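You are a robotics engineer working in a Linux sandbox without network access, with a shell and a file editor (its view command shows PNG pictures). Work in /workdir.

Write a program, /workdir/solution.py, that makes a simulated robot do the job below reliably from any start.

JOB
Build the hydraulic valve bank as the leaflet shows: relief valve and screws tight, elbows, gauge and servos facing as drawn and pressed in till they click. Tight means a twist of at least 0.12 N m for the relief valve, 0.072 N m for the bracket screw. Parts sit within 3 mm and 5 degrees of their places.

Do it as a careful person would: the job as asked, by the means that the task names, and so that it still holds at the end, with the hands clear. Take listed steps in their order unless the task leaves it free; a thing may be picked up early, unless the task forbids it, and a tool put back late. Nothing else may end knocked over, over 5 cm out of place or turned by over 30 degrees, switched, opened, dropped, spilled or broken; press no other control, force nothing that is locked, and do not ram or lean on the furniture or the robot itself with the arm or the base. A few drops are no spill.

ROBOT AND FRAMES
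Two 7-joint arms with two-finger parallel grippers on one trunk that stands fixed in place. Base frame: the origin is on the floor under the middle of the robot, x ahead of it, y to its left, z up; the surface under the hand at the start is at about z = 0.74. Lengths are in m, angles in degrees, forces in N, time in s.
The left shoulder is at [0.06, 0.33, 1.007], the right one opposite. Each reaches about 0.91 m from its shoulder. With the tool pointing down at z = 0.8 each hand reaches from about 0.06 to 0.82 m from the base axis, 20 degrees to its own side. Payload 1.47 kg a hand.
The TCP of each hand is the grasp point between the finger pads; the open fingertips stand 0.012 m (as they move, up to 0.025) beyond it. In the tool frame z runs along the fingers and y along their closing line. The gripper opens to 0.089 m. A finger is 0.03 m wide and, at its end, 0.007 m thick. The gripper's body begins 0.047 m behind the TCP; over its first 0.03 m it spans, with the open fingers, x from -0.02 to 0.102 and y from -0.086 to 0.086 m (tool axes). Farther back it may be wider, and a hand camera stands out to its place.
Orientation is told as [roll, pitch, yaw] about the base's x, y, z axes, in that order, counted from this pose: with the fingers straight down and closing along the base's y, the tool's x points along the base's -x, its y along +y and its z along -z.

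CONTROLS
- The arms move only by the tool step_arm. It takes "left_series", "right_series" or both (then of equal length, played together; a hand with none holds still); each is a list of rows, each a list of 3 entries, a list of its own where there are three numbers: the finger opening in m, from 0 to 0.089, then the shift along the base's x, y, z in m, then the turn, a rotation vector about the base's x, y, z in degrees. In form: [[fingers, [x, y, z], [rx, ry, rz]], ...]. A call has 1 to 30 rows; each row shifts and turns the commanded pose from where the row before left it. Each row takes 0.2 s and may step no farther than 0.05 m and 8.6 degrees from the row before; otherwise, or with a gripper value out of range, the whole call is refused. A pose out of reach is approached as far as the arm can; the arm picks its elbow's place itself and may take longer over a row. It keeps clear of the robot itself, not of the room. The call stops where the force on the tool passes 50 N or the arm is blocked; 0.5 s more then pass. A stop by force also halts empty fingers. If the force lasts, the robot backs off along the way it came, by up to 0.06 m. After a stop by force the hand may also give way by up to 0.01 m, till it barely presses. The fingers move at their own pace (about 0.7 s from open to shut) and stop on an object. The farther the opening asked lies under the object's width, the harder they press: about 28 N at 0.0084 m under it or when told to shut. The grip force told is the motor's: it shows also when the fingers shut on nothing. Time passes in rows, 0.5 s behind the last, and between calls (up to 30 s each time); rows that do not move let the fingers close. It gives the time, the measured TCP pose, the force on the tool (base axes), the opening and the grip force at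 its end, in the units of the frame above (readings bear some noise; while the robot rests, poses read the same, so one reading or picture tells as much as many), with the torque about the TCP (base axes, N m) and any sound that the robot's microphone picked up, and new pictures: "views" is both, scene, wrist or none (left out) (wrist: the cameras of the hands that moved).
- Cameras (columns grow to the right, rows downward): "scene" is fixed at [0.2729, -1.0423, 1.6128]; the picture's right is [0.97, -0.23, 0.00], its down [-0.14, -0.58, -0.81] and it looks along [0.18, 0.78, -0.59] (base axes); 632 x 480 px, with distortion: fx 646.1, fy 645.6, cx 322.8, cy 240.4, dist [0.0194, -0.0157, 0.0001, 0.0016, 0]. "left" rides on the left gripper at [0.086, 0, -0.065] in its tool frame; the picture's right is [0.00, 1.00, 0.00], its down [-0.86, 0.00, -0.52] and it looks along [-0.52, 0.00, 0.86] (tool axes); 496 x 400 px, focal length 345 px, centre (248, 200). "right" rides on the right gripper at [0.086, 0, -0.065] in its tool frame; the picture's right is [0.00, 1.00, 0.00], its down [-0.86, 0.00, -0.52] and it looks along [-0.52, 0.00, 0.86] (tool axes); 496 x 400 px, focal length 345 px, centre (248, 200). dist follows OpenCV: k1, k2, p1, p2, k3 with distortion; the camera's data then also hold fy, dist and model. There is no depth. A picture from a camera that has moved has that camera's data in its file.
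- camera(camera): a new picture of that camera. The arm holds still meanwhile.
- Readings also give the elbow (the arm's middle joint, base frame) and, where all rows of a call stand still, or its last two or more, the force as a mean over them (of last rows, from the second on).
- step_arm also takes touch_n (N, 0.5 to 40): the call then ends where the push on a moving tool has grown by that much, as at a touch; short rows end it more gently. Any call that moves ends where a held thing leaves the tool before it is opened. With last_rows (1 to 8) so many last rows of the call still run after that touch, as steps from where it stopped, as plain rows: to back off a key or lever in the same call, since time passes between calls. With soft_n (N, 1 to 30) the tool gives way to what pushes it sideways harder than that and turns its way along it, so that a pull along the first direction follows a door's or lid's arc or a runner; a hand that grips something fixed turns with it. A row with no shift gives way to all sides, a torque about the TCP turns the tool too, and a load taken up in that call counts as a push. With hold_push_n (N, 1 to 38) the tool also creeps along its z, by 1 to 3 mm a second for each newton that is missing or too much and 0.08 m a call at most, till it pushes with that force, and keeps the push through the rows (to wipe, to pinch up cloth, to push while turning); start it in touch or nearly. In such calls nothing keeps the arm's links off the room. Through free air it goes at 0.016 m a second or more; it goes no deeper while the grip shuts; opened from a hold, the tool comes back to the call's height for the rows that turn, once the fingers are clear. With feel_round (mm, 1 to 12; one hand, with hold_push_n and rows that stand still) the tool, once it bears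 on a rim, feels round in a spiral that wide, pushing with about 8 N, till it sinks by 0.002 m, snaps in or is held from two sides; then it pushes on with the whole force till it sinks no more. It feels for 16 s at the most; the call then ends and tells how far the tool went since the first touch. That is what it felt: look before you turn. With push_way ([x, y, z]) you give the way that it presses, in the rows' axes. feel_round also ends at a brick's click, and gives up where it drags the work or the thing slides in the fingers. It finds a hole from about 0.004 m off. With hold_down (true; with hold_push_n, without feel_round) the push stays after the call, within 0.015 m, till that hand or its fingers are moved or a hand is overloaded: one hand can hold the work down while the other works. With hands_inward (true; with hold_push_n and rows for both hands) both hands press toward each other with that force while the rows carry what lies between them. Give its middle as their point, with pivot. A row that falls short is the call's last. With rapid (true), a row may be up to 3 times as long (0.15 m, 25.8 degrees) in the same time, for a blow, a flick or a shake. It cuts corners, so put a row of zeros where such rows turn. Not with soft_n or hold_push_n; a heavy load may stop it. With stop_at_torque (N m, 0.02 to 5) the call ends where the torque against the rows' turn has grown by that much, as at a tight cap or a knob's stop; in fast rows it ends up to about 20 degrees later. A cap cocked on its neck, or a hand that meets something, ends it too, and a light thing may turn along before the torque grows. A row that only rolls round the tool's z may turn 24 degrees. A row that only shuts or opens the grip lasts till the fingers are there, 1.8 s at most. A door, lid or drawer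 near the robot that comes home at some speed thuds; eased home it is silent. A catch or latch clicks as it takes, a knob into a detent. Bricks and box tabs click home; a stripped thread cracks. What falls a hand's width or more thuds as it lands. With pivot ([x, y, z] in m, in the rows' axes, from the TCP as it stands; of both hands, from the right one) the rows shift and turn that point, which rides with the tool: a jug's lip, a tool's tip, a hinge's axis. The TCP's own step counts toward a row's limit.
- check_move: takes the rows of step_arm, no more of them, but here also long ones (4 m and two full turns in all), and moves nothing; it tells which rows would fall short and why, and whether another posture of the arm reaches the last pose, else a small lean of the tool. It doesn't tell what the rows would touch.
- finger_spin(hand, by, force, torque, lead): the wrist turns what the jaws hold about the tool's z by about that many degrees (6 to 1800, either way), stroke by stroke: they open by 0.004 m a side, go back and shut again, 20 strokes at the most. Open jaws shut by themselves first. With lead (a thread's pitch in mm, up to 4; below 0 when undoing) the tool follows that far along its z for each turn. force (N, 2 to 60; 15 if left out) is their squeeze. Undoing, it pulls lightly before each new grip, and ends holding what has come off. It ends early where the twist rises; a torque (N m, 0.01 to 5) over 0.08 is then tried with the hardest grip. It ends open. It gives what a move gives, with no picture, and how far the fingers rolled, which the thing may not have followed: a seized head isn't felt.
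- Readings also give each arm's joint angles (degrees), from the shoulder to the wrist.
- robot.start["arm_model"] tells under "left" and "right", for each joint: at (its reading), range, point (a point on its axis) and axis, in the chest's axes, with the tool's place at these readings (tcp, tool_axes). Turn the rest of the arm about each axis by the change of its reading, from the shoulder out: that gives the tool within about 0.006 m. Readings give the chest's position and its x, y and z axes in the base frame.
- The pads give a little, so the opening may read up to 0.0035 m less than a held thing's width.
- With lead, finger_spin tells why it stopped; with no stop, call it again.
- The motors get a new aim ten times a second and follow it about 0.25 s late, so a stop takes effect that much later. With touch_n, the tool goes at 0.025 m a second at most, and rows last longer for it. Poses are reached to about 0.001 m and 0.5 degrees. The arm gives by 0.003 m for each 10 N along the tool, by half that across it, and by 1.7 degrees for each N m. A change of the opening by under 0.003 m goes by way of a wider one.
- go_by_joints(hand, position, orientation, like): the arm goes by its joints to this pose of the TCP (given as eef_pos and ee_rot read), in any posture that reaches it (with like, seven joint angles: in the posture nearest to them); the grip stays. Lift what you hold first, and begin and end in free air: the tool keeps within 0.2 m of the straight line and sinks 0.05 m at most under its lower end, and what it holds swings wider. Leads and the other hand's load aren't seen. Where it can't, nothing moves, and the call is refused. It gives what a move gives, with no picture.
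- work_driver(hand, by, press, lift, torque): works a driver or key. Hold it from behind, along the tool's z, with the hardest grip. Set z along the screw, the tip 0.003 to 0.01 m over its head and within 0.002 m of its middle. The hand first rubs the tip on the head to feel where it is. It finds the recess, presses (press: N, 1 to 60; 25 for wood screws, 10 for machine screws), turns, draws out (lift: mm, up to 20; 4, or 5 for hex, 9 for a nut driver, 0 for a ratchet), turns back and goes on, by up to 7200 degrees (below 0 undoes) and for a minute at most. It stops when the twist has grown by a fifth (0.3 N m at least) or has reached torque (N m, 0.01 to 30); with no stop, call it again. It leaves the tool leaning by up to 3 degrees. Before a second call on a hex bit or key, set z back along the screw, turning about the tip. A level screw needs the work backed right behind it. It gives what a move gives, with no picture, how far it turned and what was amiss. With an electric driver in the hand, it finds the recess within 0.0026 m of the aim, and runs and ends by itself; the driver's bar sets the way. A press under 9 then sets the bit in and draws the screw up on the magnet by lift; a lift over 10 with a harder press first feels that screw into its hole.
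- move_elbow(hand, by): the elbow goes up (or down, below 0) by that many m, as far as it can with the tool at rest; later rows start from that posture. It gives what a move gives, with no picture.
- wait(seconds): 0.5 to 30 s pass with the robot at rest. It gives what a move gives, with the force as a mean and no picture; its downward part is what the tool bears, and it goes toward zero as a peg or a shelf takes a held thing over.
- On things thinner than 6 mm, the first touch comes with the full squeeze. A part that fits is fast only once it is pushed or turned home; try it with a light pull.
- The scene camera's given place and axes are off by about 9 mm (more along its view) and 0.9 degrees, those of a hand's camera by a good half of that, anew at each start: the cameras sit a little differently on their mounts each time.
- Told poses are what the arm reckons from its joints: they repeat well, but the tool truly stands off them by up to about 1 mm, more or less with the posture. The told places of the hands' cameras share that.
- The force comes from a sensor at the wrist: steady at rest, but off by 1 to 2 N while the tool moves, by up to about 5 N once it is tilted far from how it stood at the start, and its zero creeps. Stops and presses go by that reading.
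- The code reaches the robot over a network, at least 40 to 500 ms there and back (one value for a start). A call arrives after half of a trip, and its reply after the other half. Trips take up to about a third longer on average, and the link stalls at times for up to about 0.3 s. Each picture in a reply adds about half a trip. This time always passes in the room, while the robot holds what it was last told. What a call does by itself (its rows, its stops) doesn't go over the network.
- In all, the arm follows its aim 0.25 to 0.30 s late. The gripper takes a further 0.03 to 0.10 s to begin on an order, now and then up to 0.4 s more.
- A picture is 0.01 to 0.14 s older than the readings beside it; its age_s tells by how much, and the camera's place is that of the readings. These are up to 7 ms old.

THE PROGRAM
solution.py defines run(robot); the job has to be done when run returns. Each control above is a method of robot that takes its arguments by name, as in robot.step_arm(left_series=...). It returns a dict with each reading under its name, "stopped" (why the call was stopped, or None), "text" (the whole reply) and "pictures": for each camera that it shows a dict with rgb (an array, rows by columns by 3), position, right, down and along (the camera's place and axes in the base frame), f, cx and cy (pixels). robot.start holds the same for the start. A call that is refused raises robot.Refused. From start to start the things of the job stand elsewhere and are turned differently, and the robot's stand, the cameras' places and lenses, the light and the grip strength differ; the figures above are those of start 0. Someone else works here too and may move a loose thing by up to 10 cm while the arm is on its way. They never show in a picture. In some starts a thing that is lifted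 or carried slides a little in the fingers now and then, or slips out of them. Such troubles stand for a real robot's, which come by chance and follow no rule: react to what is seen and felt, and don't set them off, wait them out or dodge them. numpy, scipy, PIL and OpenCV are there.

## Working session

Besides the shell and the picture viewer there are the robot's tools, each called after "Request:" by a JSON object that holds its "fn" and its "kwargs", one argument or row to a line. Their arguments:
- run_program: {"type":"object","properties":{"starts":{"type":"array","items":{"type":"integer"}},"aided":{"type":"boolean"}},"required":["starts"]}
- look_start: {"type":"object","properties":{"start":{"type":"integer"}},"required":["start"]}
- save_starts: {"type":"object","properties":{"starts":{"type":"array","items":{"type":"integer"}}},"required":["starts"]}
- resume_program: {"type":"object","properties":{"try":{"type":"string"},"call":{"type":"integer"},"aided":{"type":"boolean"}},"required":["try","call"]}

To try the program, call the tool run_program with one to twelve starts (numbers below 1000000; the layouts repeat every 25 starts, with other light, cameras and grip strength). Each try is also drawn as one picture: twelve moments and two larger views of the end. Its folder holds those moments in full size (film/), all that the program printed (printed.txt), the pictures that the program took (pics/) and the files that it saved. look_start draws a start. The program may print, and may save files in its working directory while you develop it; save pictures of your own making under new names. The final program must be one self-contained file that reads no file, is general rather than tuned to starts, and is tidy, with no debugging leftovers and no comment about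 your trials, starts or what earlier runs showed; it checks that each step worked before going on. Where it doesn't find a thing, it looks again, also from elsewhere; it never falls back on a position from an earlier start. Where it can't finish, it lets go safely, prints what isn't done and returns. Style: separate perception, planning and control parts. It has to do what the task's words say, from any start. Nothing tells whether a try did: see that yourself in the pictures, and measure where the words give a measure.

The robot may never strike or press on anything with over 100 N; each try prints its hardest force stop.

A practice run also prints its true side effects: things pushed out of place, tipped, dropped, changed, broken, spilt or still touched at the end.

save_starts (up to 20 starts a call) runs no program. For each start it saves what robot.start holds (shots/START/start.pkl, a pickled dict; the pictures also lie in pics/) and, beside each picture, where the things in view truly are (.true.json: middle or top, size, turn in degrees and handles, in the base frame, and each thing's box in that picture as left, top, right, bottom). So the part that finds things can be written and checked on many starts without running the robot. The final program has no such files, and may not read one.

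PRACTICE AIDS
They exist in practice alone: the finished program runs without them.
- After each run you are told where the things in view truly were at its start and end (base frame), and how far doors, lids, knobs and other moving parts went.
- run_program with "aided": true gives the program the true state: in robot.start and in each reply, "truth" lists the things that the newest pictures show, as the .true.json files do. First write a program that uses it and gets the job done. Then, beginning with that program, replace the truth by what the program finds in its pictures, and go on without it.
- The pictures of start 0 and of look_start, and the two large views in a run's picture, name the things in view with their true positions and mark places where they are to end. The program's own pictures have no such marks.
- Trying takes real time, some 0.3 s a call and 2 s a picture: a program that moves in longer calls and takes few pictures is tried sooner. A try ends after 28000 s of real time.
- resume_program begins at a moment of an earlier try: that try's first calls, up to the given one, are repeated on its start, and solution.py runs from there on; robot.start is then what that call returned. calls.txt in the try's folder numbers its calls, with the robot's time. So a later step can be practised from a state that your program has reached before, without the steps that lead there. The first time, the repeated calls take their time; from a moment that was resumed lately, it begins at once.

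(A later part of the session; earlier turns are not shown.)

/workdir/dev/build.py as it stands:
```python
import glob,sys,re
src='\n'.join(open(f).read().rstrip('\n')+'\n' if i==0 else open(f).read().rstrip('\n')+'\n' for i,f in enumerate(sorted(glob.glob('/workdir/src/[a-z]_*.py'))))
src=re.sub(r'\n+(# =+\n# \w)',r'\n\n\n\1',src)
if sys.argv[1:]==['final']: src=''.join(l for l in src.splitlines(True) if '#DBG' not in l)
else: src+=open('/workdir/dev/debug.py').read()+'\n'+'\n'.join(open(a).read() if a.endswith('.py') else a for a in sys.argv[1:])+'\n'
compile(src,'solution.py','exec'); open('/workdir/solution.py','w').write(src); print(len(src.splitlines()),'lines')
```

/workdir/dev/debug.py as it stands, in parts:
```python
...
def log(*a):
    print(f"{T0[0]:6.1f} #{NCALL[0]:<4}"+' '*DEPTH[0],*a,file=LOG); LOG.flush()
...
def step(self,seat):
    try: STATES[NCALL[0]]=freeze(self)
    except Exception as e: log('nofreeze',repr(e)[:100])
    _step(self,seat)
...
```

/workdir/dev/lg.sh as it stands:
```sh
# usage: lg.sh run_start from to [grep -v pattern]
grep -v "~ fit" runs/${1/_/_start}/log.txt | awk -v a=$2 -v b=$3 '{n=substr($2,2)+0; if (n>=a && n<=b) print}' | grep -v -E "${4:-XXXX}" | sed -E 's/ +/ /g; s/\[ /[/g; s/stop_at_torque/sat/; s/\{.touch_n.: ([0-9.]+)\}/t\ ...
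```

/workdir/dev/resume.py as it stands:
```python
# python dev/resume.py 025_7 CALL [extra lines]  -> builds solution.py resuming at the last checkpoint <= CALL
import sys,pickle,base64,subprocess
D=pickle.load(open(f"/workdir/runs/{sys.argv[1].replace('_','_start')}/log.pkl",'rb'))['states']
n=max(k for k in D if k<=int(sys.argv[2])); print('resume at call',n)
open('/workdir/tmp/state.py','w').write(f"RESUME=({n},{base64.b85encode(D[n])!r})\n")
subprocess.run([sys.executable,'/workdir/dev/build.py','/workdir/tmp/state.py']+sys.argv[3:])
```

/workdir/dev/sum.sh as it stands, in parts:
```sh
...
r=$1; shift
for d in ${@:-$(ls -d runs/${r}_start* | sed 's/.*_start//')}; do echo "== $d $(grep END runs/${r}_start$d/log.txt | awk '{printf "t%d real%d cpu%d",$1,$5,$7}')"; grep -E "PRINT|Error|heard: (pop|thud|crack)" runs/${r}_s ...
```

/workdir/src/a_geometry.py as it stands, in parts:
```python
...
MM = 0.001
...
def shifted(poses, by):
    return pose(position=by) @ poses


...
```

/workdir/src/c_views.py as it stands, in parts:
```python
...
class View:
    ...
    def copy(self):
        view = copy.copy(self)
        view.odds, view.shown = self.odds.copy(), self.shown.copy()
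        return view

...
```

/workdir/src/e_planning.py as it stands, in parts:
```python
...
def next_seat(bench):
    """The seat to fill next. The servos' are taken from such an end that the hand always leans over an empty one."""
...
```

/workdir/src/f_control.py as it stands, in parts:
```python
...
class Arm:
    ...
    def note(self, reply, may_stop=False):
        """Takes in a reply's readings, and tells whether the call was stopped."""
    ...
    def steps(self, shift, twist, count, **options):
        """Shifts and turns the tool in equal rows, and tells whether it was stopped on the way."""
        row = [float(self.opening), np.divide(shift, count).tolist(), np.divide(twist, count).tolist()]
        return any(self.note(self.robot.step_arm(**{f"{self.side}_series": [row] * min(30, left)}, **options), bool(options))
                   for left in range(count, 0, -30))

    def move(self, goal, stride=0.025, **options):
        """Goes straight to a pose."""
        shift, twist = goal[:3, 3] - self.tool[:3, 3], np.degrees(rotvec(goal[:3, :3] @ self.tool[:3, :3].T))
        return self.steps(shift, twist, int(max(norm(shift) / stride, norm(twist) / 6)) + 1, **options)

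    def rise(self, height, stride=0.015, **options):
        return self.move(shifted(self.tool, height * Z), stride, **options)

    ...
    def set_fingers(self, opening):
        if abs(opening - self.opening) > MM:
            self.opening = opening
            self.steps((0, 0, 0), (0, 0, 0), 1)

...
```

```bash
cd /workdir && cat src/b_models.py | sed -n 1,213p
```

```text
# ======================================================================================
# Models of the things
# ======================================================================================

NOTHING, BENCH, WOOD, BRASS, ORANGE, RED, BLUE, PURPLE, GREEN, DARK, PALE, GREY, MIRROR = range(-1, 12)


class Solid:
    """A convex outline (counter-clockwise) drawn out along the z of `axes`."""

    def __init__(self, outline, heights, colour, axes=np.eye(3)):
        n = len(outline)
        here, after = np.arange(n), np.roll(np.arange(n), -1)
        corners = np.array([[x, y, z] for z in heights for x, y in outline]) * MM
        normals = np.vstack([unit(np.cross(corners[after] - corners[here], Z)), -Z, Z])
        self.offsets = (normals * corners[np.r_[here, 0, n]]).sum(1)
        self.corners, self.normals, self.colour = corners @ axes.T, normals @ axes.T, colour
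        self.ends = self.corners[np.c_[np.r_[here, here + n, after], np.r_[after, after + n, after + n]]]
        self.sides = self.normals[np.c_[np.r_[here, here, here], np.r_[here * 0 + n, here * 0 + n + 1, after]]]

    def moved(self, where):
        solid, rotation = copy.copy(self), where[:3, :3].T
        solid.corners, solid.ends = apply(where, self.corners), self.ends @ rotation + where[:3, 3]
        solid.normals, solid.sides = self.normals @ rotation, self.sides @ rotation
        solid.offsets = self.offsets + solid.normals @ where[:3, 3]
        return solid


def box(xs, ys, zs, colour, axes=np.eye(3)):
    (x0, x1), (y0, y1) = sorted(xs), sorted(ys)
    return Solid([(x0, y0), (x1, y0), (x1, y1), (x0, y1)], zs, colour, axes)


def rod(radius, zs, colour, at=(0, 0), axes=np.eye(3)):
    angles = np.radians(np.arange(0, 360, 22.5))
    return Solid(np.c_[np.cos(angles), np.sin(angles)] * radius * 1.013 + at, zs, colour, axes)


class Shape:
    """A body made of solids, each of one colour."""

    def __init__(self, solids):
        self.solids = solids
        most = max(len(s.offsets) for s in solids)
        self.normals = np.array([np.resize(s.normals, (most, 3)) for s in solids], np.float32)
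        self.offsets = np.array([np.resize(s.offsets, most) for s in solids], np.float32)
        self.colours = np.array([s.colour for s in solids])
        self.corners = np.vstack([s.corners for s in solids])
        self.ends = np.vstack([s.ends for s in solids])
        self.sides = np.vstack([s.sides for s in solids])
        self.middle = (self.corners.min(0) + self.corners.max(0)) / 2
        self.radius = norm(self.corners - self.middle).max()

    def cast(self, origin, rays):
        """How far along each ray the body is met, and in which colour."""
        gaps = (self.offsets - self.normals @ origin).T.astype(np.float32)[..., None]
        slopes = np.swapaxes(self.normals, 0, 1) @ rays.T.astype(np.float32) + np.float32(1e-12)
        with np.errstate(divide="ignore", invalid="ignore"):
            steps = gaps / slopes
        enter = np.where(slopes < 0, steps, 0).max(0)
        enter[enter >= np.where(slopes < 0, np.inf, steps).min(0)] = np.inf
        depth = enter.min(0)
        return depth, np.where(np.isfinite(depth), self.colours[enter.argmin(0)], NOTHING)

    def depth_inside(self, points):
        """How deep points lie in the body; below 0 outside it."""
        return (self.offsets - np.tensordot(np.float32(points), self.normals, (-1, -1))).min(-1).max(-1)

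    def skin(self, spacing):
        """Points spread over the whole surface."""
        grid = np.stack(np.meshgrid(*map(np.arange, self.corners.min(0), self.corners.max(0), [spacing] * 3)), -1).reshape(-1, 1, 3)
        depths = self.offsets - np.tensordot(grid[:, 0], self.normals, (-1, -1))
        point, solid = np.nonzero(abs(depths.min(2)) < spacing / 2)
        face = depths[point, solid].argmin(1)
        faces = grid[point, 0] + self.normals[solid, face] * depths[point, solid, face, None]
        points = np.vstack([self.corners, self.edge_points(spacing)[0], faces])
        points = points[abs(self.depth_inside(points)) < 0.1 * MM]
        return points[np.unique(np.round(points / spacing * 1.5), axis=0, return_index=True)[1]]

    def edge_points(self, spacing, chosen=slice(None)):
        """Points spread along the edges, and the edges' directions there."""
        start, run = self.ends[chosen, 0], self.ends[chosen, 1] - self.ends[chosen, 0]
        counts = np.maximum(1, np.round(norm(run) / spacing)).astype(int)
        edge = np.repeat(np.arange(len(counts)), counts)
        part = (np.arange(len(edge)) - (np.cumsum(counts) - counts)[edge] + 0.5) / counts[edge]
        return start[edge] + part[:, None] * run[edge], unit(run)[edge]

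    def outline(self, eye, spacing):
        """Points on the edges that are turned toward `eye`."""
        return self.edge_points(spacing, ((self.sides * (eye - self.ends[:, :1])).sum(2) > 0).any(1))


@dataclass(eq=False)
class Kind:
    """A kind of thing. Its z axis points up when it is fitted."""
    name: str
    shape: Shape
    colour: int                  # the colour that it is spotted by,
    mark: tuple                  # where the patch of that colour is, and its radius
    rests: tuple = ((0, 0, 1),)  # its directions that may point up when it lies on the bench
    round: bool = False
    floors: tuple = (0,)         # heights over the bench that it may lie at


ALONG_Y = turn(X, -90)
BLOCK_TOP = 21.3
POSTS = ((-67, 50), (67, 50))
BORES = ((-36, 38), (0, 38), (36, 38))

BLOCK = Kind("valve block", Shape([
    box((-80, 80), (-14, 60.3), (-BLOCK_TOP, -0.3), MIRROR), box((-80, 80), (-14, 60.3), (-0.3, 0), PALE),
    *[solid for x, colour in ((-61, RED), (61, BLUE)) for solid in (
        rod(10.9, (0, 0.05), colour, (x, 0)), rod(6.4, (0, 0.1), PALE, (x, 0)), rod(3.3, (0, 0.15), DARK, (x, 0)))],
    *[rod(5.1, (0, 32), MIRROR, at) for at in POSTS],
    *[rod(5.3, (0, 0.1), DARK, at) for at in BORES],
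    rod(4.4, (0, 0.1), DARK, (21, 0)), rod(3.4, (0, 0.1), DARK, (-21, 0)),
    *[rod(3.5, (60.3, 71), BRASS, (x + side, 11.4), ALONG_Y) for x, _ in BORES for side in (-7, 7)]]),
    BLUE, (61, 0, 0, 10))

STAND = Kind("tool stand", Shape([
    box((-57, 140), (-33, 33), (0, 70), MIRROR), rod(11, (90, 126), BRASS), rod(14, (126, 195), BRASS),
    box((68, 98), (-15, 30), (70, 116), MIRROR), box((64, 102), (-21, 21), (116, 225), GREEN)]),
    BRASS, (0, 0, 155, 14))

PLATE = Kind("servo plate", Shape([
    box((-44.4, 44.4), (-23.6, -16.4), (0, 4), GREEN), box((-44.4, 44.4), (15.6, 23.6), (0, 4), GREEN),
    box((-27.6, -8.2), (-23.6, 23.6), (0, 4), GREEN), box((8.2, 27.6), (-23.6, 23.6), (0, 4), GREEN),
    Solid([(44.4, -23.6), (52, -23.6), (77.5, -8.8), (77.5, 23.6), (44.4, 23.6)], (0, 4), GREEN),
    Solid([(-44.4, 23.6), (-77.5, 23.6), (-77.5, -8.8), (-52, -23.6), (-44.4, -23.6)], (0, 4), GREEN),
    *[rod(3.2, (4, 4.1), MIRROR, (x, 4.1)) for x, _ in POSTS]]),
    GREEN, (0, 3, 4, 40), floors=(14, 4))

SERVO = Kind("servo", Shape([
    box((-7.25, 7.25), (-14.6, 14.6), (-8.2, 21), DARK), box((-7.25, 7.25), (-21, 21), (0, 2.1), DARK),
    box((-7.4, 7.4), (-14.75, 14.75), (6.8, 14.8), PURPLE),
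    rod(2.7, (-14, -8.2), BRASS, (0, -7.1)), rod(4.2, (21, 21.2), PALE, (0, -7.1))]),
    PURPLE, (0, 0, 10.8, 10), ((1, 0, 0), (-1, 0, 0), (0, 0, -1)))

RED_ELBOW, BLUE_ELBOW = (Kind(name + " elbow", Shape([
    rod(2.8, (-10, 0), BRASS), box((-5.9, 5.9), (-5.9, 5.9), (0, 9.5), BRASS), box((-5.9, 5.9), (-5.9, 5.9), (9.5, 18), colour),
    rod(4.2, (-12, -5.9), BRASS, (0, -11.7), ALONG_Y), rod(5.4, (-15, -12), colour, (0, -11.7), ALONG_Y)]),
    colour, (0, -3, 13, 7), ((1, 0, 0), (-1, 0, 0), (0, -1, 0), (0, 0, -1))) for name, colour in (("red", RED), ("blue", BLUE)))

GAUGE = Kind("gauge", Shape([
    rod(2.8, (-9, 0), BRASS), rod(5, (0, 7), BRASS), rod(13.6, (6.9, 7), PALE),
    rod(13.8, (7, 19), MIRROR), rod(12.5, (19, 19.1), PALE)]),
    PALE, (0, 0, 16, 12), ((0, 0, 1), (0, 0, -1), (1, 0, 0)), round=True)

RELIEF = Kind("relief valve", Shape([rod(3.8, (-8, 0), BRASS), rod(6.3, (0, 8), BRASS), rod(11.2, (8, 20), DARK)]),
              DARK, (0, 0, 14, 11), ((0, 0, 1), (0, 0, -1), (1, 0, 0), (16, 0, 7.4)), round=True)

SPOOL = Kind("spool", Shape([rod(4.8, (-16, 0), BRASS), rod(7.3, (0, 10.5), BRASS), rod(3, (10.5, 16.2), BRASS)]),
             BRASS, (0, 0, 2, 8), ((0, 0, 1), (16, 0, 2.5)), round=True)

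COUPLING = Kind("coupling", Shape([rod(7.4, (0, 16.5), ORANGE), rod(3, (-0.05, 16.55), MIRROR)]),
                ORANGE, (0, 0, 8, 8), ((0, 0, 1), (1, 0, 0)), round=True)

SCREW = Kind("bracket screw", Shape([rod(2.4, (-12, 0), GREY), rod(4.5, (0, 4), GREY)]),
             GREY, (0, 0, 1, 4), ((0, 0, 1), (0, 0, -1), (12, 0, 2.1)), round=True)

PARTS = (PLATE, SERVO, RED_ELBOW, BLUE_ELBOW, COUPLING, RELIEF, GAUGE, SPOOL, SCREW)
NEEDLE = -138.6


@dataclass(eq=False)
class Seat:
    """A place on the block, in mm, and the kind of part that belongs there."""
    name: str
    kind: Kind
    place: tuple


def row(kind, y, z):
    return [Seat(f"{kind.name} {n + 1}", kind, (x, y, z)) for n, (x, _) in enumerate(BORES)]


PLATE_TOP = 36.8
SEATS = (
    Seat("relief valve", RELIEF, (21, 0, 0)), *row(SPOOL, 38, 0), *row(COUPLING, 38, 10.5),
    Seat("blue elbow", BLUE_ELBOW, (61, 0, 0)), Seat("red elbow", RED_ELBOW, (-61, 0, 0)), Seat("gauge", GAUGE, (-21, 0, 0)),
    Seat("servo plate", PLATE, (0, 45.8, PLATE_TOP - 4)),
    *[Seat(f"bracket screw {n + 1}", SCREW, (x, y, PLATE_TOP)) for n, (x, y) in enumerate(POSTS)],
    *row(SERVO, 45.2, PLATE_TOP))

CAMERA_PLACE = np.array([0.086, 0, -0.065])
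CAMERA_PITCH = 31.13
CAMERA_AXES = turn(Y, -CAMERA_PITCH) @ turn(Z, 90)
FINGER_HALF_WIDTH = 15.7


def finger_reach(gap):
    """How far the fingertips stand beyond the TCP at this opening."""
    return np.sqrt(0.055 ** 2 - (gap / 2 - 0.009) ** 2) - 0.0305


def finger_solids(gap):
    """Tip, shank, knuckle and links of each finger."""
    g, tip, width = gap / 2 / MM, finger_reach(gap) / MM, (-FINGER_HALF_WIDTH, FINGER_HALF_WIDTH)
    solids = []
    for s in (-1, 1):
        link = [(s * y, z) for y, z in ((g + 2, tip - 42), (8, -47), (8, -70), (g + 44, -70), (g + 44, -48), (g + 17, tip - 36))]
        solids += [box(width, (s * g, s * (g + 7)), (tip - 12, tip), DARK),
                   box(width, (s * g, s * (g + 13)), (tip - 42, tip - 11), DARK),
                   box((-18, 18), (s * (g + 2), s * (g + 19)), (tip - 54, tip - 30), DARK),
                   Solid(cv2.convexHull(np.float32(link))[:, 0], (-16, 16), DARK, np.array([Y, Z, X]).T)]
    return solids


HAND_BODY = Shape([
    Solid([(-21, -47), (-26, -80), (-39, -110), (-39, -160), (39, -160), (39, -110), (27, -47)], (-55, 55), PALE, turn(X, 90)),
    box((-59, -30), (-25, 25), (-127, -83), DARK),
    Solid([(30, -115), (30, -135), (104, -112), (116, -88), (82, -62), (68, -80)], (-18, 18), DARK, turn(X, 90)),
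    rod(41, (-290, -160), PALE)])
```

```bash
cd /workdir && cat > tmp/x.py <<'EOF'
def tru(arm,*names):
    arm.robot.camera(camera=arm.side); log('  TRUTH',[(t['name'][:9],t['yaw'],t['centre'][2],t['tilt']) for t in TRUTH['now'] if t['name'] in names])
def resumed(job):
    global VERBOSE
    seat=next_seat(job.bench); arm=job.arm
    def screw_in(width,angle,fitting):
        global VERBOSE; VERBOSE=True
        T=lambda: tru(arm,'valve block','bracket screw')
        T()
        def spin(**k):
            r=arm.robot.finger_spin(hand=arm.side,**k); arm.note(r,True); log('TEXT',[l for l in r['text'].split('\n') if not l.startswith(('left','right','chest','time_s','truth'))],[k for k in r if not k.startswith(('left','right','chest'))], r['stopped']); T(); return r
        for i in range(5):
            r=spin(by=720,force=15,torque=0.04,lead=0.8)
            if r['stopped'] or 'twist' in r['text']: break
        for tq in (0.06,0.075,0.08,0.085,0.09,0.1):
            spin(by=90,force=30,torque=tq,lead=0.8)
        raise KeyboardInterrupt
    arm.screw_in=screw_in
    try:
        for i in range(3): job.step(seat)
    except KeyboardInterrupt: pass
    job.leave=lambda: None
EOF
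python dev/resume.py 030_7 462 tmp/x.py; grep -n -i "fing" runs/019_start*/printed.txt | head -20 | cut -c1-250
```

```text
2050 lines
resume at call 462
2:['fingers rolled: 2.0', 'strokes: 2', 'stopped: the twist at the wrist rose to the torque asked for']
4:['fingers rolled: 2.0', 'strokes: 2', 'stopped: the twist at the wrist rose to the torque asked for']
6:['fingers rolled: 1.0', 'strokes: 2', 'stopped: the twist at the wrist rose to the torque asked for']
8:['chest axes: [[1.0, 0.0, 0.0], [0.0, 1.0, 0.0], [0.0, 0.0, 1.0]]', 'fingers rolled: 180.0', 'strokes: 3']
10:['chest axes: [[1.0, 0.0, 0.0], [0.0, 1.0, 0.0], [0.0, 0.0, 1.0]]', 'fingers rolled: 180.0', 'strokes: 2']
12:['chest axes: [[1.0, 0.0, 0.0], [0.0, 1.0, 0.0], [0.0, 0.0, 1.0]]', 'fingers rolled: 180.0', 'strokes: 2']
```

Request:
{"fn": "resume_program", "kwargs": {
  "try": "030_start7",
  "call": 462,
  "aided": true
}}

```text
start 7: the program ran to its end; ended at 1137 s after 26 calls; force stops 0; side effects: none; picture: runs/033_start7/film.png
truly, at the start (base frame, m): valve block middle [0.565, 0.037, 0.767], turned -95.0 degrees; valve spool middle [0.403, 0.204, 0.756], turned 148.0 degrees; shaft coupling middle [0.477, 0.338, 0.748], turned -123.0 degrees; valve spool middle [0.689, 0.164, 0.756], turned 96.0 degrees; shaft coupling middle [0.464, 0.071, 0.748], turned 30.0 degrees; valve spool middle [0.436, -0.098, 0.756], turned 9.0 degrees; shaft coupling middle [0.683, 0.096, 0.748], turned -103.0 degrees; servo plate middle [0.673, -0.02, 0.754], turned -95.0 degrees; valve servo middle [0.55, 0.355, 0.747], turned -163.0 degrees; valve servo middle [0.475, -0.026, 0.747], turned 174.0 degrees; valve servo middle [0.734, 0.329, 0.747], turned 15.0 degrees; red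 elbow middle [0.493, -0.089, 0.746], turned -98.0 degrees; blue elbow middle [0.419, -0.038, 0.746], turned 22.0 degrees; pressure gauge middle [0.6, -0.111, 0.754], turned 98.0 degrees; relief valve middle [0.419, -0.304, 0.754], turned -90.0 degrees; bracket screw middle [0.754, 0.033, 0.748], turned 10.0 degrees
truly, at the end (base frame, m): valve block middle [0.526, 0.034, 0.767], turned -128.0 degrees; valve spool middle [0.511, 0.0, 0.761], turned -136.0 degrees; shaft coupling middle [0.511, 0.0, 0.78], turned 170.0 degrees; valve spool middle [0.556, 0.056, 0.761], turned -50.0 degrees; shaft coupling middle [0.533, 0.028, 0.78], turned -72.0 degrees; valve spool middle [0.533, 0.028, 0.761], turned 86.0 degrees; shaft coupling middle [0.556, 0.056, 0.78], turned -94.0 degrees; servo plate middle [0.54, 0.023, 0.794], turned -129.0 degrees; valve servo middle [0.55, 0.355, 0.747], turned -163.0 degrees; valve servo middle [0.425, -0.014, 0.747], turned 155.0 degrees; valve servo middle [0.734, 0.329, 0.747], turned 15.0 degrees; red elbow middle [0.538, 0.102, 0.766], turned -128.0 degrees; blue elbow middle [0.463, 0.007, 0.766], turned -128.0 degrees; pressure gauge middle [0.517, 0.068, 0.766], turned -128.0 degrees; relief valve middle [0.491, 0.035, 0.767], turned 4.0 degrees; bracket screw middle [0.585, 0.073, 0.796], turned -143.0 degrees
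```

```bash
cd /workdir && W=330 bash dev/lg.sh 033_7 468 500 "moved|travel" | head -50
```

```text
 897.3 #468 . step t4 [586. 73.2 824.1] f [-0.1 1.6 3.8] tz-0.02 gap15.6 g0.0 j7 -43.3 
 903.1 #470 TRUTH [('valve blo', -129.0, 0.767, 0), ('bracket s', 18.0, 0.799, 0)]
 962.6 #471 . fing {'by': 720, 'force': 15, 'torque': 0.04, 'lead': 0.8} [584. 74.6 823.8] f [0.6 0.2 0.1] tz0.0 gap16.0 g0.1 j7 176.4 fingers rolled: 342.0|strokes: 11
 962.6 #471 TEXT ['fingers rolled: 342.0', 'strokes: 11'] ['stopped', 'text', 'time_s', 'fingers rolled', 'strokes', 'truth', 'pictures'] None
 962.6 #472 TRUTH [('valve blo', -128.0, 0.767, 0), ('bracket s', 13.0, 0.798, 0)]
1029.6 #473 . fing {'by': 720, 'force': 15, 'torque': 0.04, 'lead': 0.8} [584.2 73.7 823.8] f [0.2 0.4 0.5] tz0.0 gap14.8 g0.1 j7 145.2 fingers rolled: 293.0|strokes: 10|stopped: TWIST
1029.6 #473 TEXT ['fingers rolled: 293.0', 'strokes: 10', 'stopped: TWIST'] ['stopped', 'text', 'time_s', 'fingers rolled', 'strokes', 'truth', 'pictures'] the twist at the wrist rose to the torque asked for
1029.6 #474 TRUTH [('valve blo', -128.0, 0.767, 0), ('bracket s', 34.0, 0.798, 0)]
1050.0 #475 . fing {'by': 90, 'force': 30, 'torque': 0.06, 'lead': 0.8} [584.3 73. 823.9] f [0.2 0.4 0.2] tz0.0 gap14.8 g0.0 j7 119.7 fingers rolled: 90.0|strokes: 2
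1050.0 #475 TEXT ['fingers rolled: 90.0', 'strokes: 2'] ['stopped', 'text', 'time_s', 'fingers rolled', 'strokes', 'truth', 'pictures'] None
1050.0 #476 TRUTH [('valve blo', -128.0, 0.767, 0), ('bracket s', -56.0, 0.797, 0)]
1063.5 #477 . fing {'by': 90, 'force': 30, 'torque': 0.075, 'lead': 0.8} [584.7 75.2 824. ] f [0.6 0.5 0.5] tz0.01 gap14.8 g0.1 j7 151.4 fingers rolled: 90.0|strokes: 2
1063.5 #477 TEXT ['fingers rolled: 90.0', 'strokes: 2'] ['stopped', 'text', 'time_s', 'fingers rolled', 'strokes', 'truth', 'pictures'] None
1063.5 #478 TRUTH [('valve blo', -128.0, 0.767, 0), ('bracket s', -146.0, 0.797, 0)]
1084.7 #479 . fing {'by': 90, 'force': 30, 'torque': 0.08, 'lead': 0.8} [583.8 74.1 823.9] f [0.7 0.3 0.5] tz0.01 gap14.8 g0.0 j7 125.9 fingers rolled: 90.0|strokes: 2
1084.7 #479 TEXT ['fingers rolled: 90.0', 'strokes: 2'] ['stopped', 'text', 'time_s', 'fingers rolled', 'strokes', 'truth', 'pictures'] None
1084.7 #480 TRUTH [('valve blo', -128.0, 0.767, 0), ('bracket s', 125.0, 0.797, 0)]
1098.2 #481 . fing {'by': 90, 'force': 30, 'torque': 0.085, 'lead': 0.8} [584. 73.9 823.9] f [0.8 0.6 0.3] tz0.01 gap14.8 g0.1 j7 154.8 fingers rolled: 90.0|strokes: 2
1098.2 #481 TEXT ['fingers rolled: 90.0', 'strokes: 2'] ['stopped', 'text', 'time_s', 'fingers rolled', 'strokes', 'truth', 'pictures'] None
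1098.2 #482 TRUTH [('valve blo', -128.0, 0.767, 0), ('bracket s', 34.0, 0.797, 0)]
1119.0 #483 . fing {'by': 90, 'force': 30, 'torque': 0.09, 'lead': 0.8} [584. 74.5 824. ] f [0.8 0.2 0.2] tz0.01 gap14.8 g0.1 j7 128.3 fingers rolled: 90.0|strokes: 2
1119.0 #483 TEXT ['fingers rolled: 90.0', 'strokes: 2'] ['stopped', 'text', 'time_s', 'fingers rolled', 'strokes', 'truth', 'pictures'] None
1119.0 #484 TRUTH [('valve blo', -128.0, 0.767, 0), ('bracket s', -55.0, 0.797, 0)]
1132.8 #485 . fing {'by': 90, 'force': 30, 'torque': 0.1, 'lead': 0.8} [584.3 74.6 824.1] f [0.7 0.8 0.4] tz0.01 gap14.8 g0.1 j7 157.8 fingers rolled: 90.0|strokes: 2
1132.8 #485 TEXT ['fingers rolled: 90.0', 'strokes: 2'] ['stopped', 'text', 'time_s', 'fingers rolled', 'strokes', 'truth', 'pictures'] None
1132.8 #486 TRUTH [('valve blo', -128.0, 0.767, 0), ('bracket s', -143.0, 0.796, 0)]
1134.9 #487 . step [584.2 74.5 824.1] f [0.7 0.6 0.1] tz0.01 gap15.6 g0.0 j7 157.8 
1136.6 #488 . step [583.9 74.1 869. ] f [0.6 0.4 -0.3] tz0.0 gap15.6 g0.0 j7 158.8 
1136.6 #488 END real 1222.0788171291351 cpu 3.012780538
```

```bash
cd /workdir && cat runs/019_start*/printed.txt | cut -c1-200 | head -40; cat runs/018_start*/printed.txt | cut -c1-200 | tail -30; for d in runs/030_start* runs/028_start*; do echo $d $(grep -o " g[0-9][0-9]\.[0-9]" $d/log.txt | sort | uniq -c | sort -rn | head -1); done
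```

```text
spin .04 -85.7 [0.6 0.  0.6] -0.01 {'v': -98.0, 'b': -29.0} False
['fingers rolled: 2.0', 'strokes: 2', 'stopped: the twist at the wrist rose to the torque asked for']
spin 0.06 -97.9 [0.5 0.  0.8] 0.0 {'v': -98.0, 'b': -36.0} False
['fingers rolled: 2.0', 'strokes: 2', 'stopped: the twist at the wrist rose to the torque asked for']
spin 0.075 -107.3 [0.5 0.3 0.7] -0.01 {'v': -98.0, 'b': -44.0} False
['fingers rolled: 1.0', 'strokes: 2', 'stopped: the twist at the wrist rose to the torque asked for']
spin 0.085 -115.5 [0.5 0.2 0.6] -0.01 {'v': -98.0, 'b': -48.0} False
['chest axes: [[1.0, 0.0, 0.0], [0.0, 1.0, 0.0], [0.0, 0.0, 1.0]]', 'fingers rolled: 180.0', 'strokes: 3']
spin 0.1 108.9 [0.6 0.1 0.5] -0.01 {'v': -98.0, 'b': -55.0} False
['chest axes: [[1.0, 0.0, 0.0], [0.0, 1.0, 0.0], [0.0, 0.0, 1.0]]', 'fingers rolled: 180.0', 'strokes: 2']
spin 0.12 108.7 [ 0.4 -0.2  0.9] 0.0 {'v': -98.0, 'b': -57.0} False
['chest axes: [[1.0, 0.0, 0.0], [0.0, 1.0, 0.0], [0.0, 0.0, 1.0]]', 'fingers rolled: 180.0', 'strokes: 2']
spin 0.15 109.0 [ 0.5 -0.1  0.8] -0.01 {'v': -98.0, 'b': -60.0} False
held: t510.1 p[ 0.646  -0.2998  0.9054] r[-0.2, 0.0, -110.0] f[0.6 0.  0.5] tq[0.01 0.11 0.  ] gap0.0272 g27.8 
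SHORT of [ 0.5774 -0.033   0.954 ]: t518.2 p[ 0.5776 -0.0332  0.9612] r[0.0, -0.1, -110.0] f[-0.2 -1.4 11.2] tq[-0.22  0.26 -0.01] gap0.0272 g28.1 
[{'name': 'cross screwdriver', 'centre': [0.578, -0.035, 0.897], 'size': [0.032, 0.028, 0.19], 'yaw': -109.0, 'tilt': 1, 'foot_top_z': [0.802, 0.993]}, {'name': 'electric cross screwdriver', 'centre':
drv: t561.2 p[ 0.5733 -0.0342  0.9583] r[-0.2, 2.2, -156.7] f[ 0.5 -0.1  0.6] tq[-0.02  0.11  0.  ] gap0.0268 g27.9 turned: 49.0 | stopped: the twist has grown
drv -156.7 [ 0.5 -0.1  0.6] 0.0 {'v': -98.0, 'b': -66.0} False
SHORT of [ 0.5459 -0.1826  0.8103]: t28.1 p[ 0.5457 -0.1802  0.8314] r[-0.2, -69.4, -29.5] f[0.3 1.7 1.3] tq[-0.16  0.17 -0.26] gap0.0888 g0.0 stops so far: 1, the hardest at 50 N | stopped in row 7 (
SHORT of [ 0.68   -0.1389  1.08  ]: t39.2 p[ 0.6557 -0.1265  1.0796] r[2.5, -22.1, -84.0] f[ 0.7  1.  -0.9] tq[-0.17  0.09 -0.04] gap0.0888 g0.1 stops so far: 1, the hardest at 50 N
SHORT of [ 0.68   -0.1389  1.0795]: t40.3 p[ 0.6556 -0.1263  1.0798] r[2.4, -21.5, -83.9] f[ 0.9  0.8 -0.5] tq[-0.14  0.12 -0.05] gap0.0888 g0.1 stops so far: 1, the hardest at 50 N
SHORT of [ 0.7256 -0.26    1.08  ]: t44.1 p[ 0.6675 -0.1524  1.0786] r[7.0, -16.0, -103.4] f[ 1.4  0.9 -0.3] tq[-0.13  0.17 -0.06] gap0.0888 g0.0 stops so far: 1, the hardest at 50 N
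SHORT of [ 0.7256 -0.26    1.1089]: t45.8 p[ 0.6765 -0.1723  1.0831] r[8.7, -10.7, -117.4] f[ 0.7  0.7 -0.1] tq[-0.11  0.1  -0.02] gap0.0888 g0.0 stops so far: 1, the hardest at 50 N
runs/030_start0 7 g27.6
runs/030_start1 8 g28.2
runs/030_start17 5 g20.3
runs/030_start19 10 g21.0
runs/030_start2 12 g27.9
runs/030_start23 11 g20.9
runs/030_start7 20 g27.9
runs/030_start8 22 g24.8
runs/028_start0 10 g28.1
runs/028_start13 10 g26.7
runs/028_start7 7 g27.8
runs/028_start8 7 g24.9
```

```bash
cd /workdir && for s in 0 1 2 7 8 17 19 23; do echo == $s; grep -E "0.16\}|STROKE 0.16|0.08\}.*stopped" runs/030_start$s/log.txt | sed -E 's/ +/ /g' | cut -c1-150 | head -5; done; grep -h "commanded" runs/030_start7/log.txt | head -2 | cut -c100-; grep -rh "commanded" runs/00[1-9]*/printed.txt | head -2 | cut -c1-600
```

```text
== 0
 208.4 #115 . step {'stop_at_torque': 0.08} [534. -23.8 794.4] f [-0.3 0. 0.1] tz-0.11 gap22.4 g27.7 j7 74.2 stopped in row 6 (left hand): the torque 
 217.0 #122 . step {'stop_at_torque': 0.16} [534.4 -23.7 795.4] f [0.1 0. 0.4] tz-0.18 gap22.4 g28.0 j7 131.1 stopped in row 3 (left hand): the torque
 220.4 #126 STROKE 0.16 True [('valve b', -95.0, 0.767), ('relief ', -144.0, 0.767)]
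== 1
 221.3 #141 . step {'stop_at_torque': 0.08} [573.7 -88.2 793.5] f [ 0.9 -0.5 -0.2] tz-0.08 gap22.7 g27.7 j7 26.5 stopped in row 6 (right hand): the to
 227.6 #148 . step {'stop_at_torque': 0.16} [572.7 -86.8 793. ] f [ 0.4 -0.3 0.8] tz-0.13 gap22.4 g28.2 j7 -31.5 stopped in row 3 (right hand): the to
 230.3 #152 STROKE 0.16 True [('valve b', -88.0, 0.767), ('relief ', -133.0, 0.767)]
== 2
 196.6 #118 . step {'stop_at_torque': 0.08} [516.1 -78.5 793. ] f [ 0.1 -1.6 1.4] tz-0.19 gap22.4 g27.9 j7 -64.9 stopped in row 6 (right hand): the to
 203.5 #125 . step {'stop_at_torque': 0.16} [515.6 -77.5 792.9] f [0.2 0.3 0.6] tz-0.2 gap22.4 g27.7 j7 -125.9 stopped in row 3 (right hand): the torq
 206.5 #129 STROKE 0.16 True [('valve b', -111.0, 0.767), ('relief ', 145.0, 0.767)]
== 7
 221.6 #116 . step {'stop_at_torque': 0.08} [533.8 17.5 793.7] f [ 1. 0.3 -0.1] tz-0.1 gap22.8 g27.4 j7 77.6 stopped in row 5 (left hand): the torque 
 231.0 #123 . step {'stop_at_torque': 0.16} [533. 16.8 794.6] f [ 0.2 0. -0.4] tz-0.11 gap22.4 g27.3 j7 129.2 stopped in row 4 (left hand): the torque
 234.4 #127 STROKE 0.16 True [('valve b', -95.0, 0.767), ('relief ', 37.0, 0.767)]
== 8
 214.2 #121 . step {'stop_at_torque': 0.08} [576.2 -12.9 792.5] f [0.1 0.5 0.3] tz-0.08 gap22.4 g24.7 j7 -66.0 stopped in row 6 (right hand): the torq
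 222.3 #128 . step {'stop_at_torque': 0.16} [577. -12.4 792.6] f [ 0.9 -0.1 -0.1] tz-0.05 gap22.4 g24.8 j7 -121.0 stopped in row 4 (right hand): the t
 225.1 #132 STROKE 0.16 True [('valve b', 77.0, 0.767), ('relief ', -38.0, 0.767)]
== 17
 229.9 #116 . step {'stop_at_torque': 0.08} [525.9 53.9 793.9] f [-0.9 0. 0. ] tz0.01 gap22.4 g19.8 j7 80.1 stopped in row 6 (left hand): the torque g
 240.6 #123 . step {'stop_at_torque': 0.16} [525.6 53.5 794.9] f [ 0.7 -0.3 0. ] tz-0.08 gap22.8 g20.2 j7 126.0 stopped in row 6 (left hand): the torq
 244.3 #127 STROKE 0.16 True [('valve b', -102.0, 0.767), ('relief ', -5.0, 0.767)]
== 19
 240.8 #125 . step {'stop_at_torque': 0.08} [688. 31.6 792.8] f [ 0.9 -1.4 0. ] tz-0.05 gap22.8 g21.2 j7 -24.7 stopped in row 6 (left hand): the torqu
 251.5 #132 . step {'stop_at_torque': 0.16} [686.7 31.9 794.3] f [ 0.3 -0.4 0.2] tz-0.12 gap22.4 g21.4 j7 22.5 stopped in row 6 (left hand): the torqu
 255.4 #136 STROKE 0.16 True [('valve b', 87.0, 0.767), ('relief ', -127.0, 0.767)]
== 23
 201.6 #116 . step {'stop_at_torque': 0.08} [628.6 16. 794. ] f [0.6 0.2 0.8] tz-0.08 gap22.7 g20.9 j7 -83.9 stopped in row 4 (right hand): the torque
 210.4 #123 . step {'stop_at_torque': 0.16} [629.1 15.6 794.2] f [ 0.7 -0.7 0.7] tz-0.16 gap22.4 g20.7 j7 -127.6 stopped in row 5 (right hand): the to
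 213.4 #127 STROKE 0.16 True [('valve b', 8.0, 0.767), ('relief ', 102.0, 0.767)]
41.8 stopped in row 6 (left hand): TOUCH; the commanded pose now li
2.8 g27.4 j7 77.6 stopped in row 5 (left hand): the torque grew by the amount asked; the commanded pose is now the measured one
touch 0.0: t35.9 p[ 0.5006 -0.52    0.7644] r[0.1, 0.1, -30.1] f[ 0.1 -0.1  0.5] tq[-0.01  0.02 -0.01] gap0.0 g22.8 stopped in row 10 (right hand): the force on the tool changed by as much as was asked; the commanded pose now lies on the row's line, as far along as the tool got
touch 0.015: t40.7 p[ 0.5003 -0.5194  0.7653] r[0.1, 0.1, -30.1] f[-0.3  0.1  0.5] tq[-0.02 -0.01 -0.01] gap0.0147 g0.2 stopped in row 7 (right hand): the force on the tool changed by as much as was asked; the commanded pose now lies on the row's line, as far along as the tool got
```

```bash
cd /workdir && W=190 bash dev/lg.sh 032_0 415 480 "moved|travel|follow|off " | head -60; ls runs | tail -8
```

```text
030_start19
030_start2
030_start23
030_start7
030_start8
031_start2
032_start2
033_start7grep: runs/032_start0/log.txt: No such file or directory
```

```bash
cd /workdir && W=160 bash dev/lg.sh 032_2 300 480 "moved|travel|follow|off |HELD" | head -60; W=160 bash dev/lg.sh 031_2 300 480 "moved|travel|follow|off |HELD" | tail -42
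```

```text
 0.0 #319 nofreeze AttributeError("Can't get local object 'resumed.<locals>.<lambda>'")
 0.0 #319 check blue elbow
 598.6 #328 ~ seated 1 (v325, v328) blue elbow m0.75 [493.5 -109.6 759.4] yaw-25.4 up[0 0 100] e[-1.4 -0.7 -2.6] tyaw-25.0 tilt0
 598.6 #328 = find_placed -89.33 
 598.6 #328 fasten blue elbow -89.33
 598.6 #328 = last_grip (right [493.5 -109.6 792.8] tilt0 q[27 19 0 125 0 37 -38], hold w12 slant0 [-0. 0. 33.4], -89.33) 
 602.6 #331 ~ seated 3 (v331) blue elbow m0.77 [493.8 -109. 760.5] yaw-25.0 up[0 0 100] e[-1.1 -0.1 -1.5] tyaw-25.0 tilt0
 602.6 #331 = find_placed -89.76 
 605.3 #332 . step t6 [493.1 -110.1 809.5] f [0.1 0.3 0.2] tz-0.01 gap19.2 g0.0 j7 -37.2 
 607.7 #333 . step t4 [493. -108.5 794.5] f [0. 0.2 0.3] tz0.02 gap19.2 g0.0 j7 -37.9 
 608.6 #334 . step t4 [495.3 -109.3 793.7] f [0.1 0.2 0.2] tz0.0 gap19.2 g0.1 j7 -37.5 
 609.7 #335 . step [494.3 -108.8 793.2] f [-1. 0.9 0. ] tz0.01 gap12.0 g10.9 j7 -38.2 heard: snap
 609.7 #336 TRUTH [('valve blo', -115.0, 0.767, 0), ('blue elbo', -25.0, 0.766, 0)]
 610.9 #337 . step [494.5 -109.4 796.9] f [-0.3 0.8 -0.3] tz0.0 gap12.0 g10.6 j7 -38.3 heard: pop
 614.0 #338 . step [494.3 -109.4 796.4] f [0.7 -0.7 0.4] tz0.01 gap12.0 g9.8 j7 47.0 
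 614.0 #339 TRUTH [('valve blo', -115.0, 0.767, 0), ('blue elbo', -115.0, 0.769, 0)]
 615.9 #340 . step [494.6 -109.3 796.1] f [0.4 0. -0.2] tz0.02 gap12.0 g27.4 j7 46.9 
 615.9 #340 press 4
 618.0 #341 . step t4 [494.7 -109.6 793.4] f [0.3 0.2 0.4] tz0.01 gap12.0 g27.7 j7 46.8 heard: snap|stopped in row 7: TOUCH
 618.0 #342 TRUTH [('valve blo', -115.0, 0.767, 0), ('blue elbo', -115.0, 0.766, 0)]
 618.0 #342 pull
 619.1 #343 . step [494.7 -109.6 793.4] f [1.3 0.8 -2.4] tz0.01 gap12.0 g27.5 j7 46.8 
 620.0 #344 . step [494.5 -109.6 793.5] f [1.3 1.1 -4.9] tz0.01 gap12.0 g27.6 j7 46.8 
 621.0 #345 . step [494. -110. 794.6] f [-0.4 0.2 -5.3] tz0.02 gap12.0 g27.9 j7 46.9 
 621.9 #346 . step [494.6 -109.5 795.9] f [-0.5 -0.2 -5.5] tz0.02 gap12.0 g28.1 j7 47.0 
 622.8 #347 . step [494.6 -109.3 797.3] f [0.8 0.9 -5.9] tz0.01 gap12.0 g27.9 j7 47.1 
 623.7 #348 . step [494.4 -109.2 798.4] f [0.2 0.6 -6.1] tz0.01 gap12.0 g27.7 j7 47.1 
 624.7 #349 . step [494.4 -109.4 799.3] f [0.7 0.8 -6.3] tz0.02 gap12.0 g27.8 j7 47.2 
 624.7 #350 TRUTH [('valve blo', -115.0, 0.77, 2), ('blue elbo', -115.0, 0.772, 2)]
 628.6 #351 . step t14 [494.6 -109.6 793.5] f [-4.5 -2.7 11.1] tz-0.01 gap12.0 g27.8 j7 46.8 
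 628.6 #352 TRUTH [('valve blo', -115.0, 0.767, 0), ('blue elbo', -115.0, 0.766, 1)]
 630.4 #353 . step [494.5 -109.7 793.5] f [0.2 0.3 0.1] tz0.01 gap18.8 g0.0 j7 46.8 
 631.9 #354 . step [494.8 -109.5 833.9] f [0.2 0.4 0.3] tz0.0 gap18.8 g0.1 j7 48.2 
 631.9 #354 END real 63.229106426239014 cpu 3.236980546
 598.6 #328 = last_grip (right [493.7 -109.4 793.3] tilt0 q[27 19 0 125 0 37 -38], hold w12 slant0 [0. 0. 33.4], -89.2) 
 602.6 #331 ~ seated 3 (v331) blue elbow m0.78 [493.5 -108.9 760.4] yaw-25.0 up[0 0 100] e[-1.4 -0. -1.6] tyaw-25.0 tilt0
 602.6 #331 = find_placed -89.78 
 605.3 #332 . step t6 [493.3 -108.8 809.8] f [0.1 0.3 0.3] tz0.0 gap19.2 g0.0 j7 -37.4 
 607.8 #333 . step t4 [493.6 -109. 794. ] f [0.1 0.3 0.2] tz0.0 gap19.2 g0.1 j7 -37.8 
 608.9 #334 . step [493.9 -108.9 794.2] f [0.8 0.5 0.4] tz0.0 gap12.0 g27.7 j7 -37.7 heard: snap
 608.9 #335 TRUTH [('valve blo', -115.0, 0.767), ('blue elbo', -25.0, 0.766)]
 608.9 #335 push 4
 610.0 #336 . step [493.8 -109. 794.2] f [-1.3 -0.5 7.4] tz0.0 gap12.0 g27.7 j7 -37.8 
 611.1 #337 . step [493.8 -109. 794.2] f [-1.3 -0.4 7.5] tz0.0 gap12.0 g28.0 j7 -37.8 
 612.2 #338 . step [493.8 -109. 794.2] f [-1.2 -0.3 7.4] tz0.0 gap12.0 g28.3 j7 -37.8 
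 612.2 #338 roll -20
 614.1 #339 . step [494. -107.9 794.1] f [0.6 0.2 7.4] tz0.37 gap12.4 g27.8 j7 -19.2 
 614.1 #340 TRUTH [('valve blo', -132.0, 0.767), ('blue elbo', -42.0, 0.766)]
 615.5 #341 . step [494. -107.9 794.1] f [0.7 0.3 7.6] tz0.35 gap12.4 g28.5 j7 -19.2 
 615.5 #341 hold push 15
 616.6 #342 . step {'hold_push_n': 15} [494.1 -107.8 794. ] f [-4.3 -3.1 16.6] tz0.36 gap12.4 g28.1 j7 -19.2 
 618.5 #343 . step {'hold_push_n': 15} [495.9 -107.7 792.6] f [0.5 -1.2 13.8] tz0.48 gap12.8 g27.9 j7 -1.2 
 618.5 #344 TRUTH [('valve blo', -149.0, 0.767), ('blue elbo', -59.0, 0.766)]
 619.9 #345 . step [495.9 -107.6 792.6] f [0.6 -0.7 13.6] tz0.42 gap12.8 g27.9 j7 -1.0 
 619.9 #345 hold push 15 slow
 622.8 #346 . step {'hold_push_n': 15} [496.2 -107.1 790.3] f [-1. 0.4 13.6] tz-0.01 gap12.0 g28.2 j7 18.4 heard: pop
 622.8 #347 TRUTH [('valve blo', -167.0, 0.767), ('blue elbo', -86.0, 0.766)]
 624.1 #348 . step [496.1 -107.1 790.3] f [-1.6 0.6 13.7] tz-0.04 gap12.0 g27.9 j7 18.6 heard: snap
 624.1 #348 torque probe
 625.3 #349 . step {'hold_push_n': 15, 'sat': 0.15} [496. -107.2 790.4] f [0.4 0.5 2.6] tz-0.05 gap12.0 g27.7 j7 19.7 stopped in row 3: the torque grew by the a
 625.3 #350 TRUTH [('valve blo', -167.0, 0.767), ('blue elbo', -85.0, 0.766)]
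 625.3 #350 pull
 626.6 #351 . step [495.8 -107.4 790.6] f [0.2 0.4 -0.2] tz0.0 gap12.0 g28.0 j7 19.6 
 627.5 #352 . step [495.7 -107.4 791.6] f [0. 0.3 0.1] tz0.0 gap12.0 g27.5 j7 19.7 
 628.5 #353 . step [495.7 -107.3 792.5] f [0.1 0.3 -0.1] tz0.01 gap12.0 g27.8 j7 19.7 
 629.4 #354 . step [495.7 -107.4 793.4] f [0. 0.2 0.1] tz0.01 gap12.0 g28.1 j7 19.7 
 630.3 #355 . step [495.9 -107.4 794.4] f [0.1 0.3 0.1] tz0.01 gap12.0 g27.9 j7 19.7 
 631.2 #356 . step [495.8 -107.6 795.4] f [0.2 0.2 0. ] tz0.01 gap12.0 g28.1 j7 19.8 
 631.2 #357 TRUTH [('valve blo', -167.0, 0.767), ('blue elbo', -85.0, 0.771)]
 632.7 #358 . step [495.8 -107.4 796.3] f [-1.4 -0.8 0.1] tz0.01 gap12.0 g27.7 j7 29.7 
 632.7 #359 TRUTH [('valve blo', -167.0, 0.767), ('blue elbo', -96.0, 0.772)]
 636.3 #360 . step t14 [495.9 -107.4 790.3] f [0.2 0.2 0.2] tz0.0 gap12.0 g27.9 j7 29.5 heard: snap|stopped in row 13: TOUCH
 636.3 #361 TRUTH [('valve blo', -167.0, 0.767), ('blue elbo', -96.0, 0.766)]
 637.7 #362 . step [495.9 -107.4 790.2] f [0.2 0.4 0.1] tz0.0 gap18.8 g0.1 j7 29.5 
 639.2 #363 . step [496. -107.1 835.1] f [0.4 0.3 0.1] tz0.0 gap18.8 g0.1 j7 30.8 
 639.2 #363 END real 456.6101927757263 cpu 3.488001207
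```

```bash
cd /workdir && cat > tmp/x.py <<'EOF'
def tru(arm,*names):
    arm.robot.camera(camera=arm.side); log('  TRUTH',[(t['name'][:9],t['yaw'],t['centre'][2],t['tilt']) for t in TRUTH['now'] if t['name'] in names])
def resumed(job):
    global VERBOSE
    seat=next_seat(job.bench); arm=job.arm
    def press_in(height,angle):
        global VERBOSE; VERBOSE=True
        T=lambda: tru(arm,'valve block','blue elbow')
        home=arm.tool.copy()
        def regrip(o=0):
            arm.move(shifted(home,1*MM*Z)); arm.set_fingers(0.019); arm.move(shifted(home,0*MM*Z)); arm.set_fingers(o)
        def lift(h,**k):
            log('lift',h); arm.steps((0,0,h*MM),(0,0,0),1,**k); T()
        T(); lift(3)
        for i in range(3):
            log('A'); regrip(); lift(3)
        for f,h in ((4,3),(4,3),(14,3),(14,5),(14,8)):
            log('press',f); arm.rise(-14*MM,MM,touch_n=f); lift(h)
        log('press',4); arm.rise(-14*MM,MM,touch_n=4); arm.set_fingers(0.019); arm.set_fingers(0.0095); lift(3)
        log('press',4); arm.rise(-14*MM,MM,touch_n=4); arm.set_fingers(0); lift(12)
        arm.rise(-20*MM,MM,touch_n=8); T()
        raise KeyboardInterrupt
    arm.press_in=press_in
    try:
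        for i in range(3): job.step(seat)
    except KeyboardInterrupt: pass
    job.leave=lambda: None
EOF
python dev/resume.py 030_2 319 tmp/x.py
```

```text
2055 lines
resume at call 319
```

Request:
{"fn": "resume_program", "kwargs": {
  "try": "030_start2",
  "call": 319,
  "aided": true
}}

```text
start 2: the program ran to its end; ended at 664 s after 64 calls; force stops 0; side effects: none; picture: runs/034_start2/film.png
truly, at the start (base frame, m): valve block middle [0.55, -0.067, 0.767], turned -112.0 degrees; valve spool middle [0.662, 0.279, 0.756], turned 44.0 degrees; shaft coupling middle [0.726, 0.232, 0.748], turned 123.0 degrees; valve spool middle [0.664, 0.06, 0.756], turned -101.0 degrees; shaft coupling middle [0.539, 0.317, 0.748], turned -32.0 degrees; valve spool middle [0.667, 0.182, 0.756], turned 133.0 degrees; shaft coupling middle [0.549, 0.204, 0.748], turned -43.0 degrees; servo plate middle [0.692, -0.07, 0.754], turned -108.0 degrees; valve servo middle [0.731, 0.168, 0.747], turned -161.0 degrees; valve servo middle [0.539, 0.134, 0.747], turned -47.0 degrees; valve servo middle [0.427, -0.063, 0.747], turned 81.0 degrees; red elbow middle [0.508, -0.372, 0.746], turned -147.0 degrees; blue elbow middle [0.546, -0.366, 0.746], turned -141.0 degrees; pressure gauge middle [0.407, -0.384, 0.754], turned 116.0 degrees; relief valve middle [0.515, -0.326, 0.754], turned -17.0 degrees; bracket screw middle [0.607, 0.066, 0.748], turned 4.0 degrees
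truly, at the end (base frame, m): valve block middle [0.545, -0.065, 0.767], turned -115.0 degrees; valve spool middle [0.539, -0.102, 0.761], turned 167.0 degrees; shaft coupling middle [0.554, -0.069, 0.78], turned 87.0 degrees; valve spool middle [0.569, -0.036, 0.761], turned 32.0 degrees; shaft coupling middle [0.539, -0.102, 0.78], turned 53.0 degrees; valve spool middle [0.554, -0.069, 0.761], turned 14.0 degrees; shaft coupling middle [0.568, -0.036, 0.78], turned -121.0 degrees; servo plate middle [0.692, -0.07, 0.754], turned -108.0 degrees; valve servo middle [0.427, -0.063, 0.747], turned 81.0 degrees; red elbow middle [0.508, -0.372, 0.746], turned -147.0 degrees; blue elbow middle [0.492, -0.113, 0.767], turned -20.0 degrees; pressure gauge middle [0.407, -0.384, 0.754], turned 116.0 degrees; relief valve middle [0.51, -0.073, 0.767], turned 142.0 degrees; bracket screw middle [0.454, -0.38, 0.748], turned -150.0 degrees; screw block middle [0.55, -0.24, 0.749], turned -90.0 degrees; fitting block middle [0.47, -0.27, 0.751], turned -90.0 degrees
truly, parts that move: way bar (green end pushed in: it drives in; red: o slides from -5 (shut) to 5 (open) mm: 5 at the start, 5 to 5 on the way, 5 at the end; electric cross screwdriver shaft turns from 0 (shut) to 360 (open) degrees: 0 at the start, 0 to 0 on the way, 0 at the end
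```

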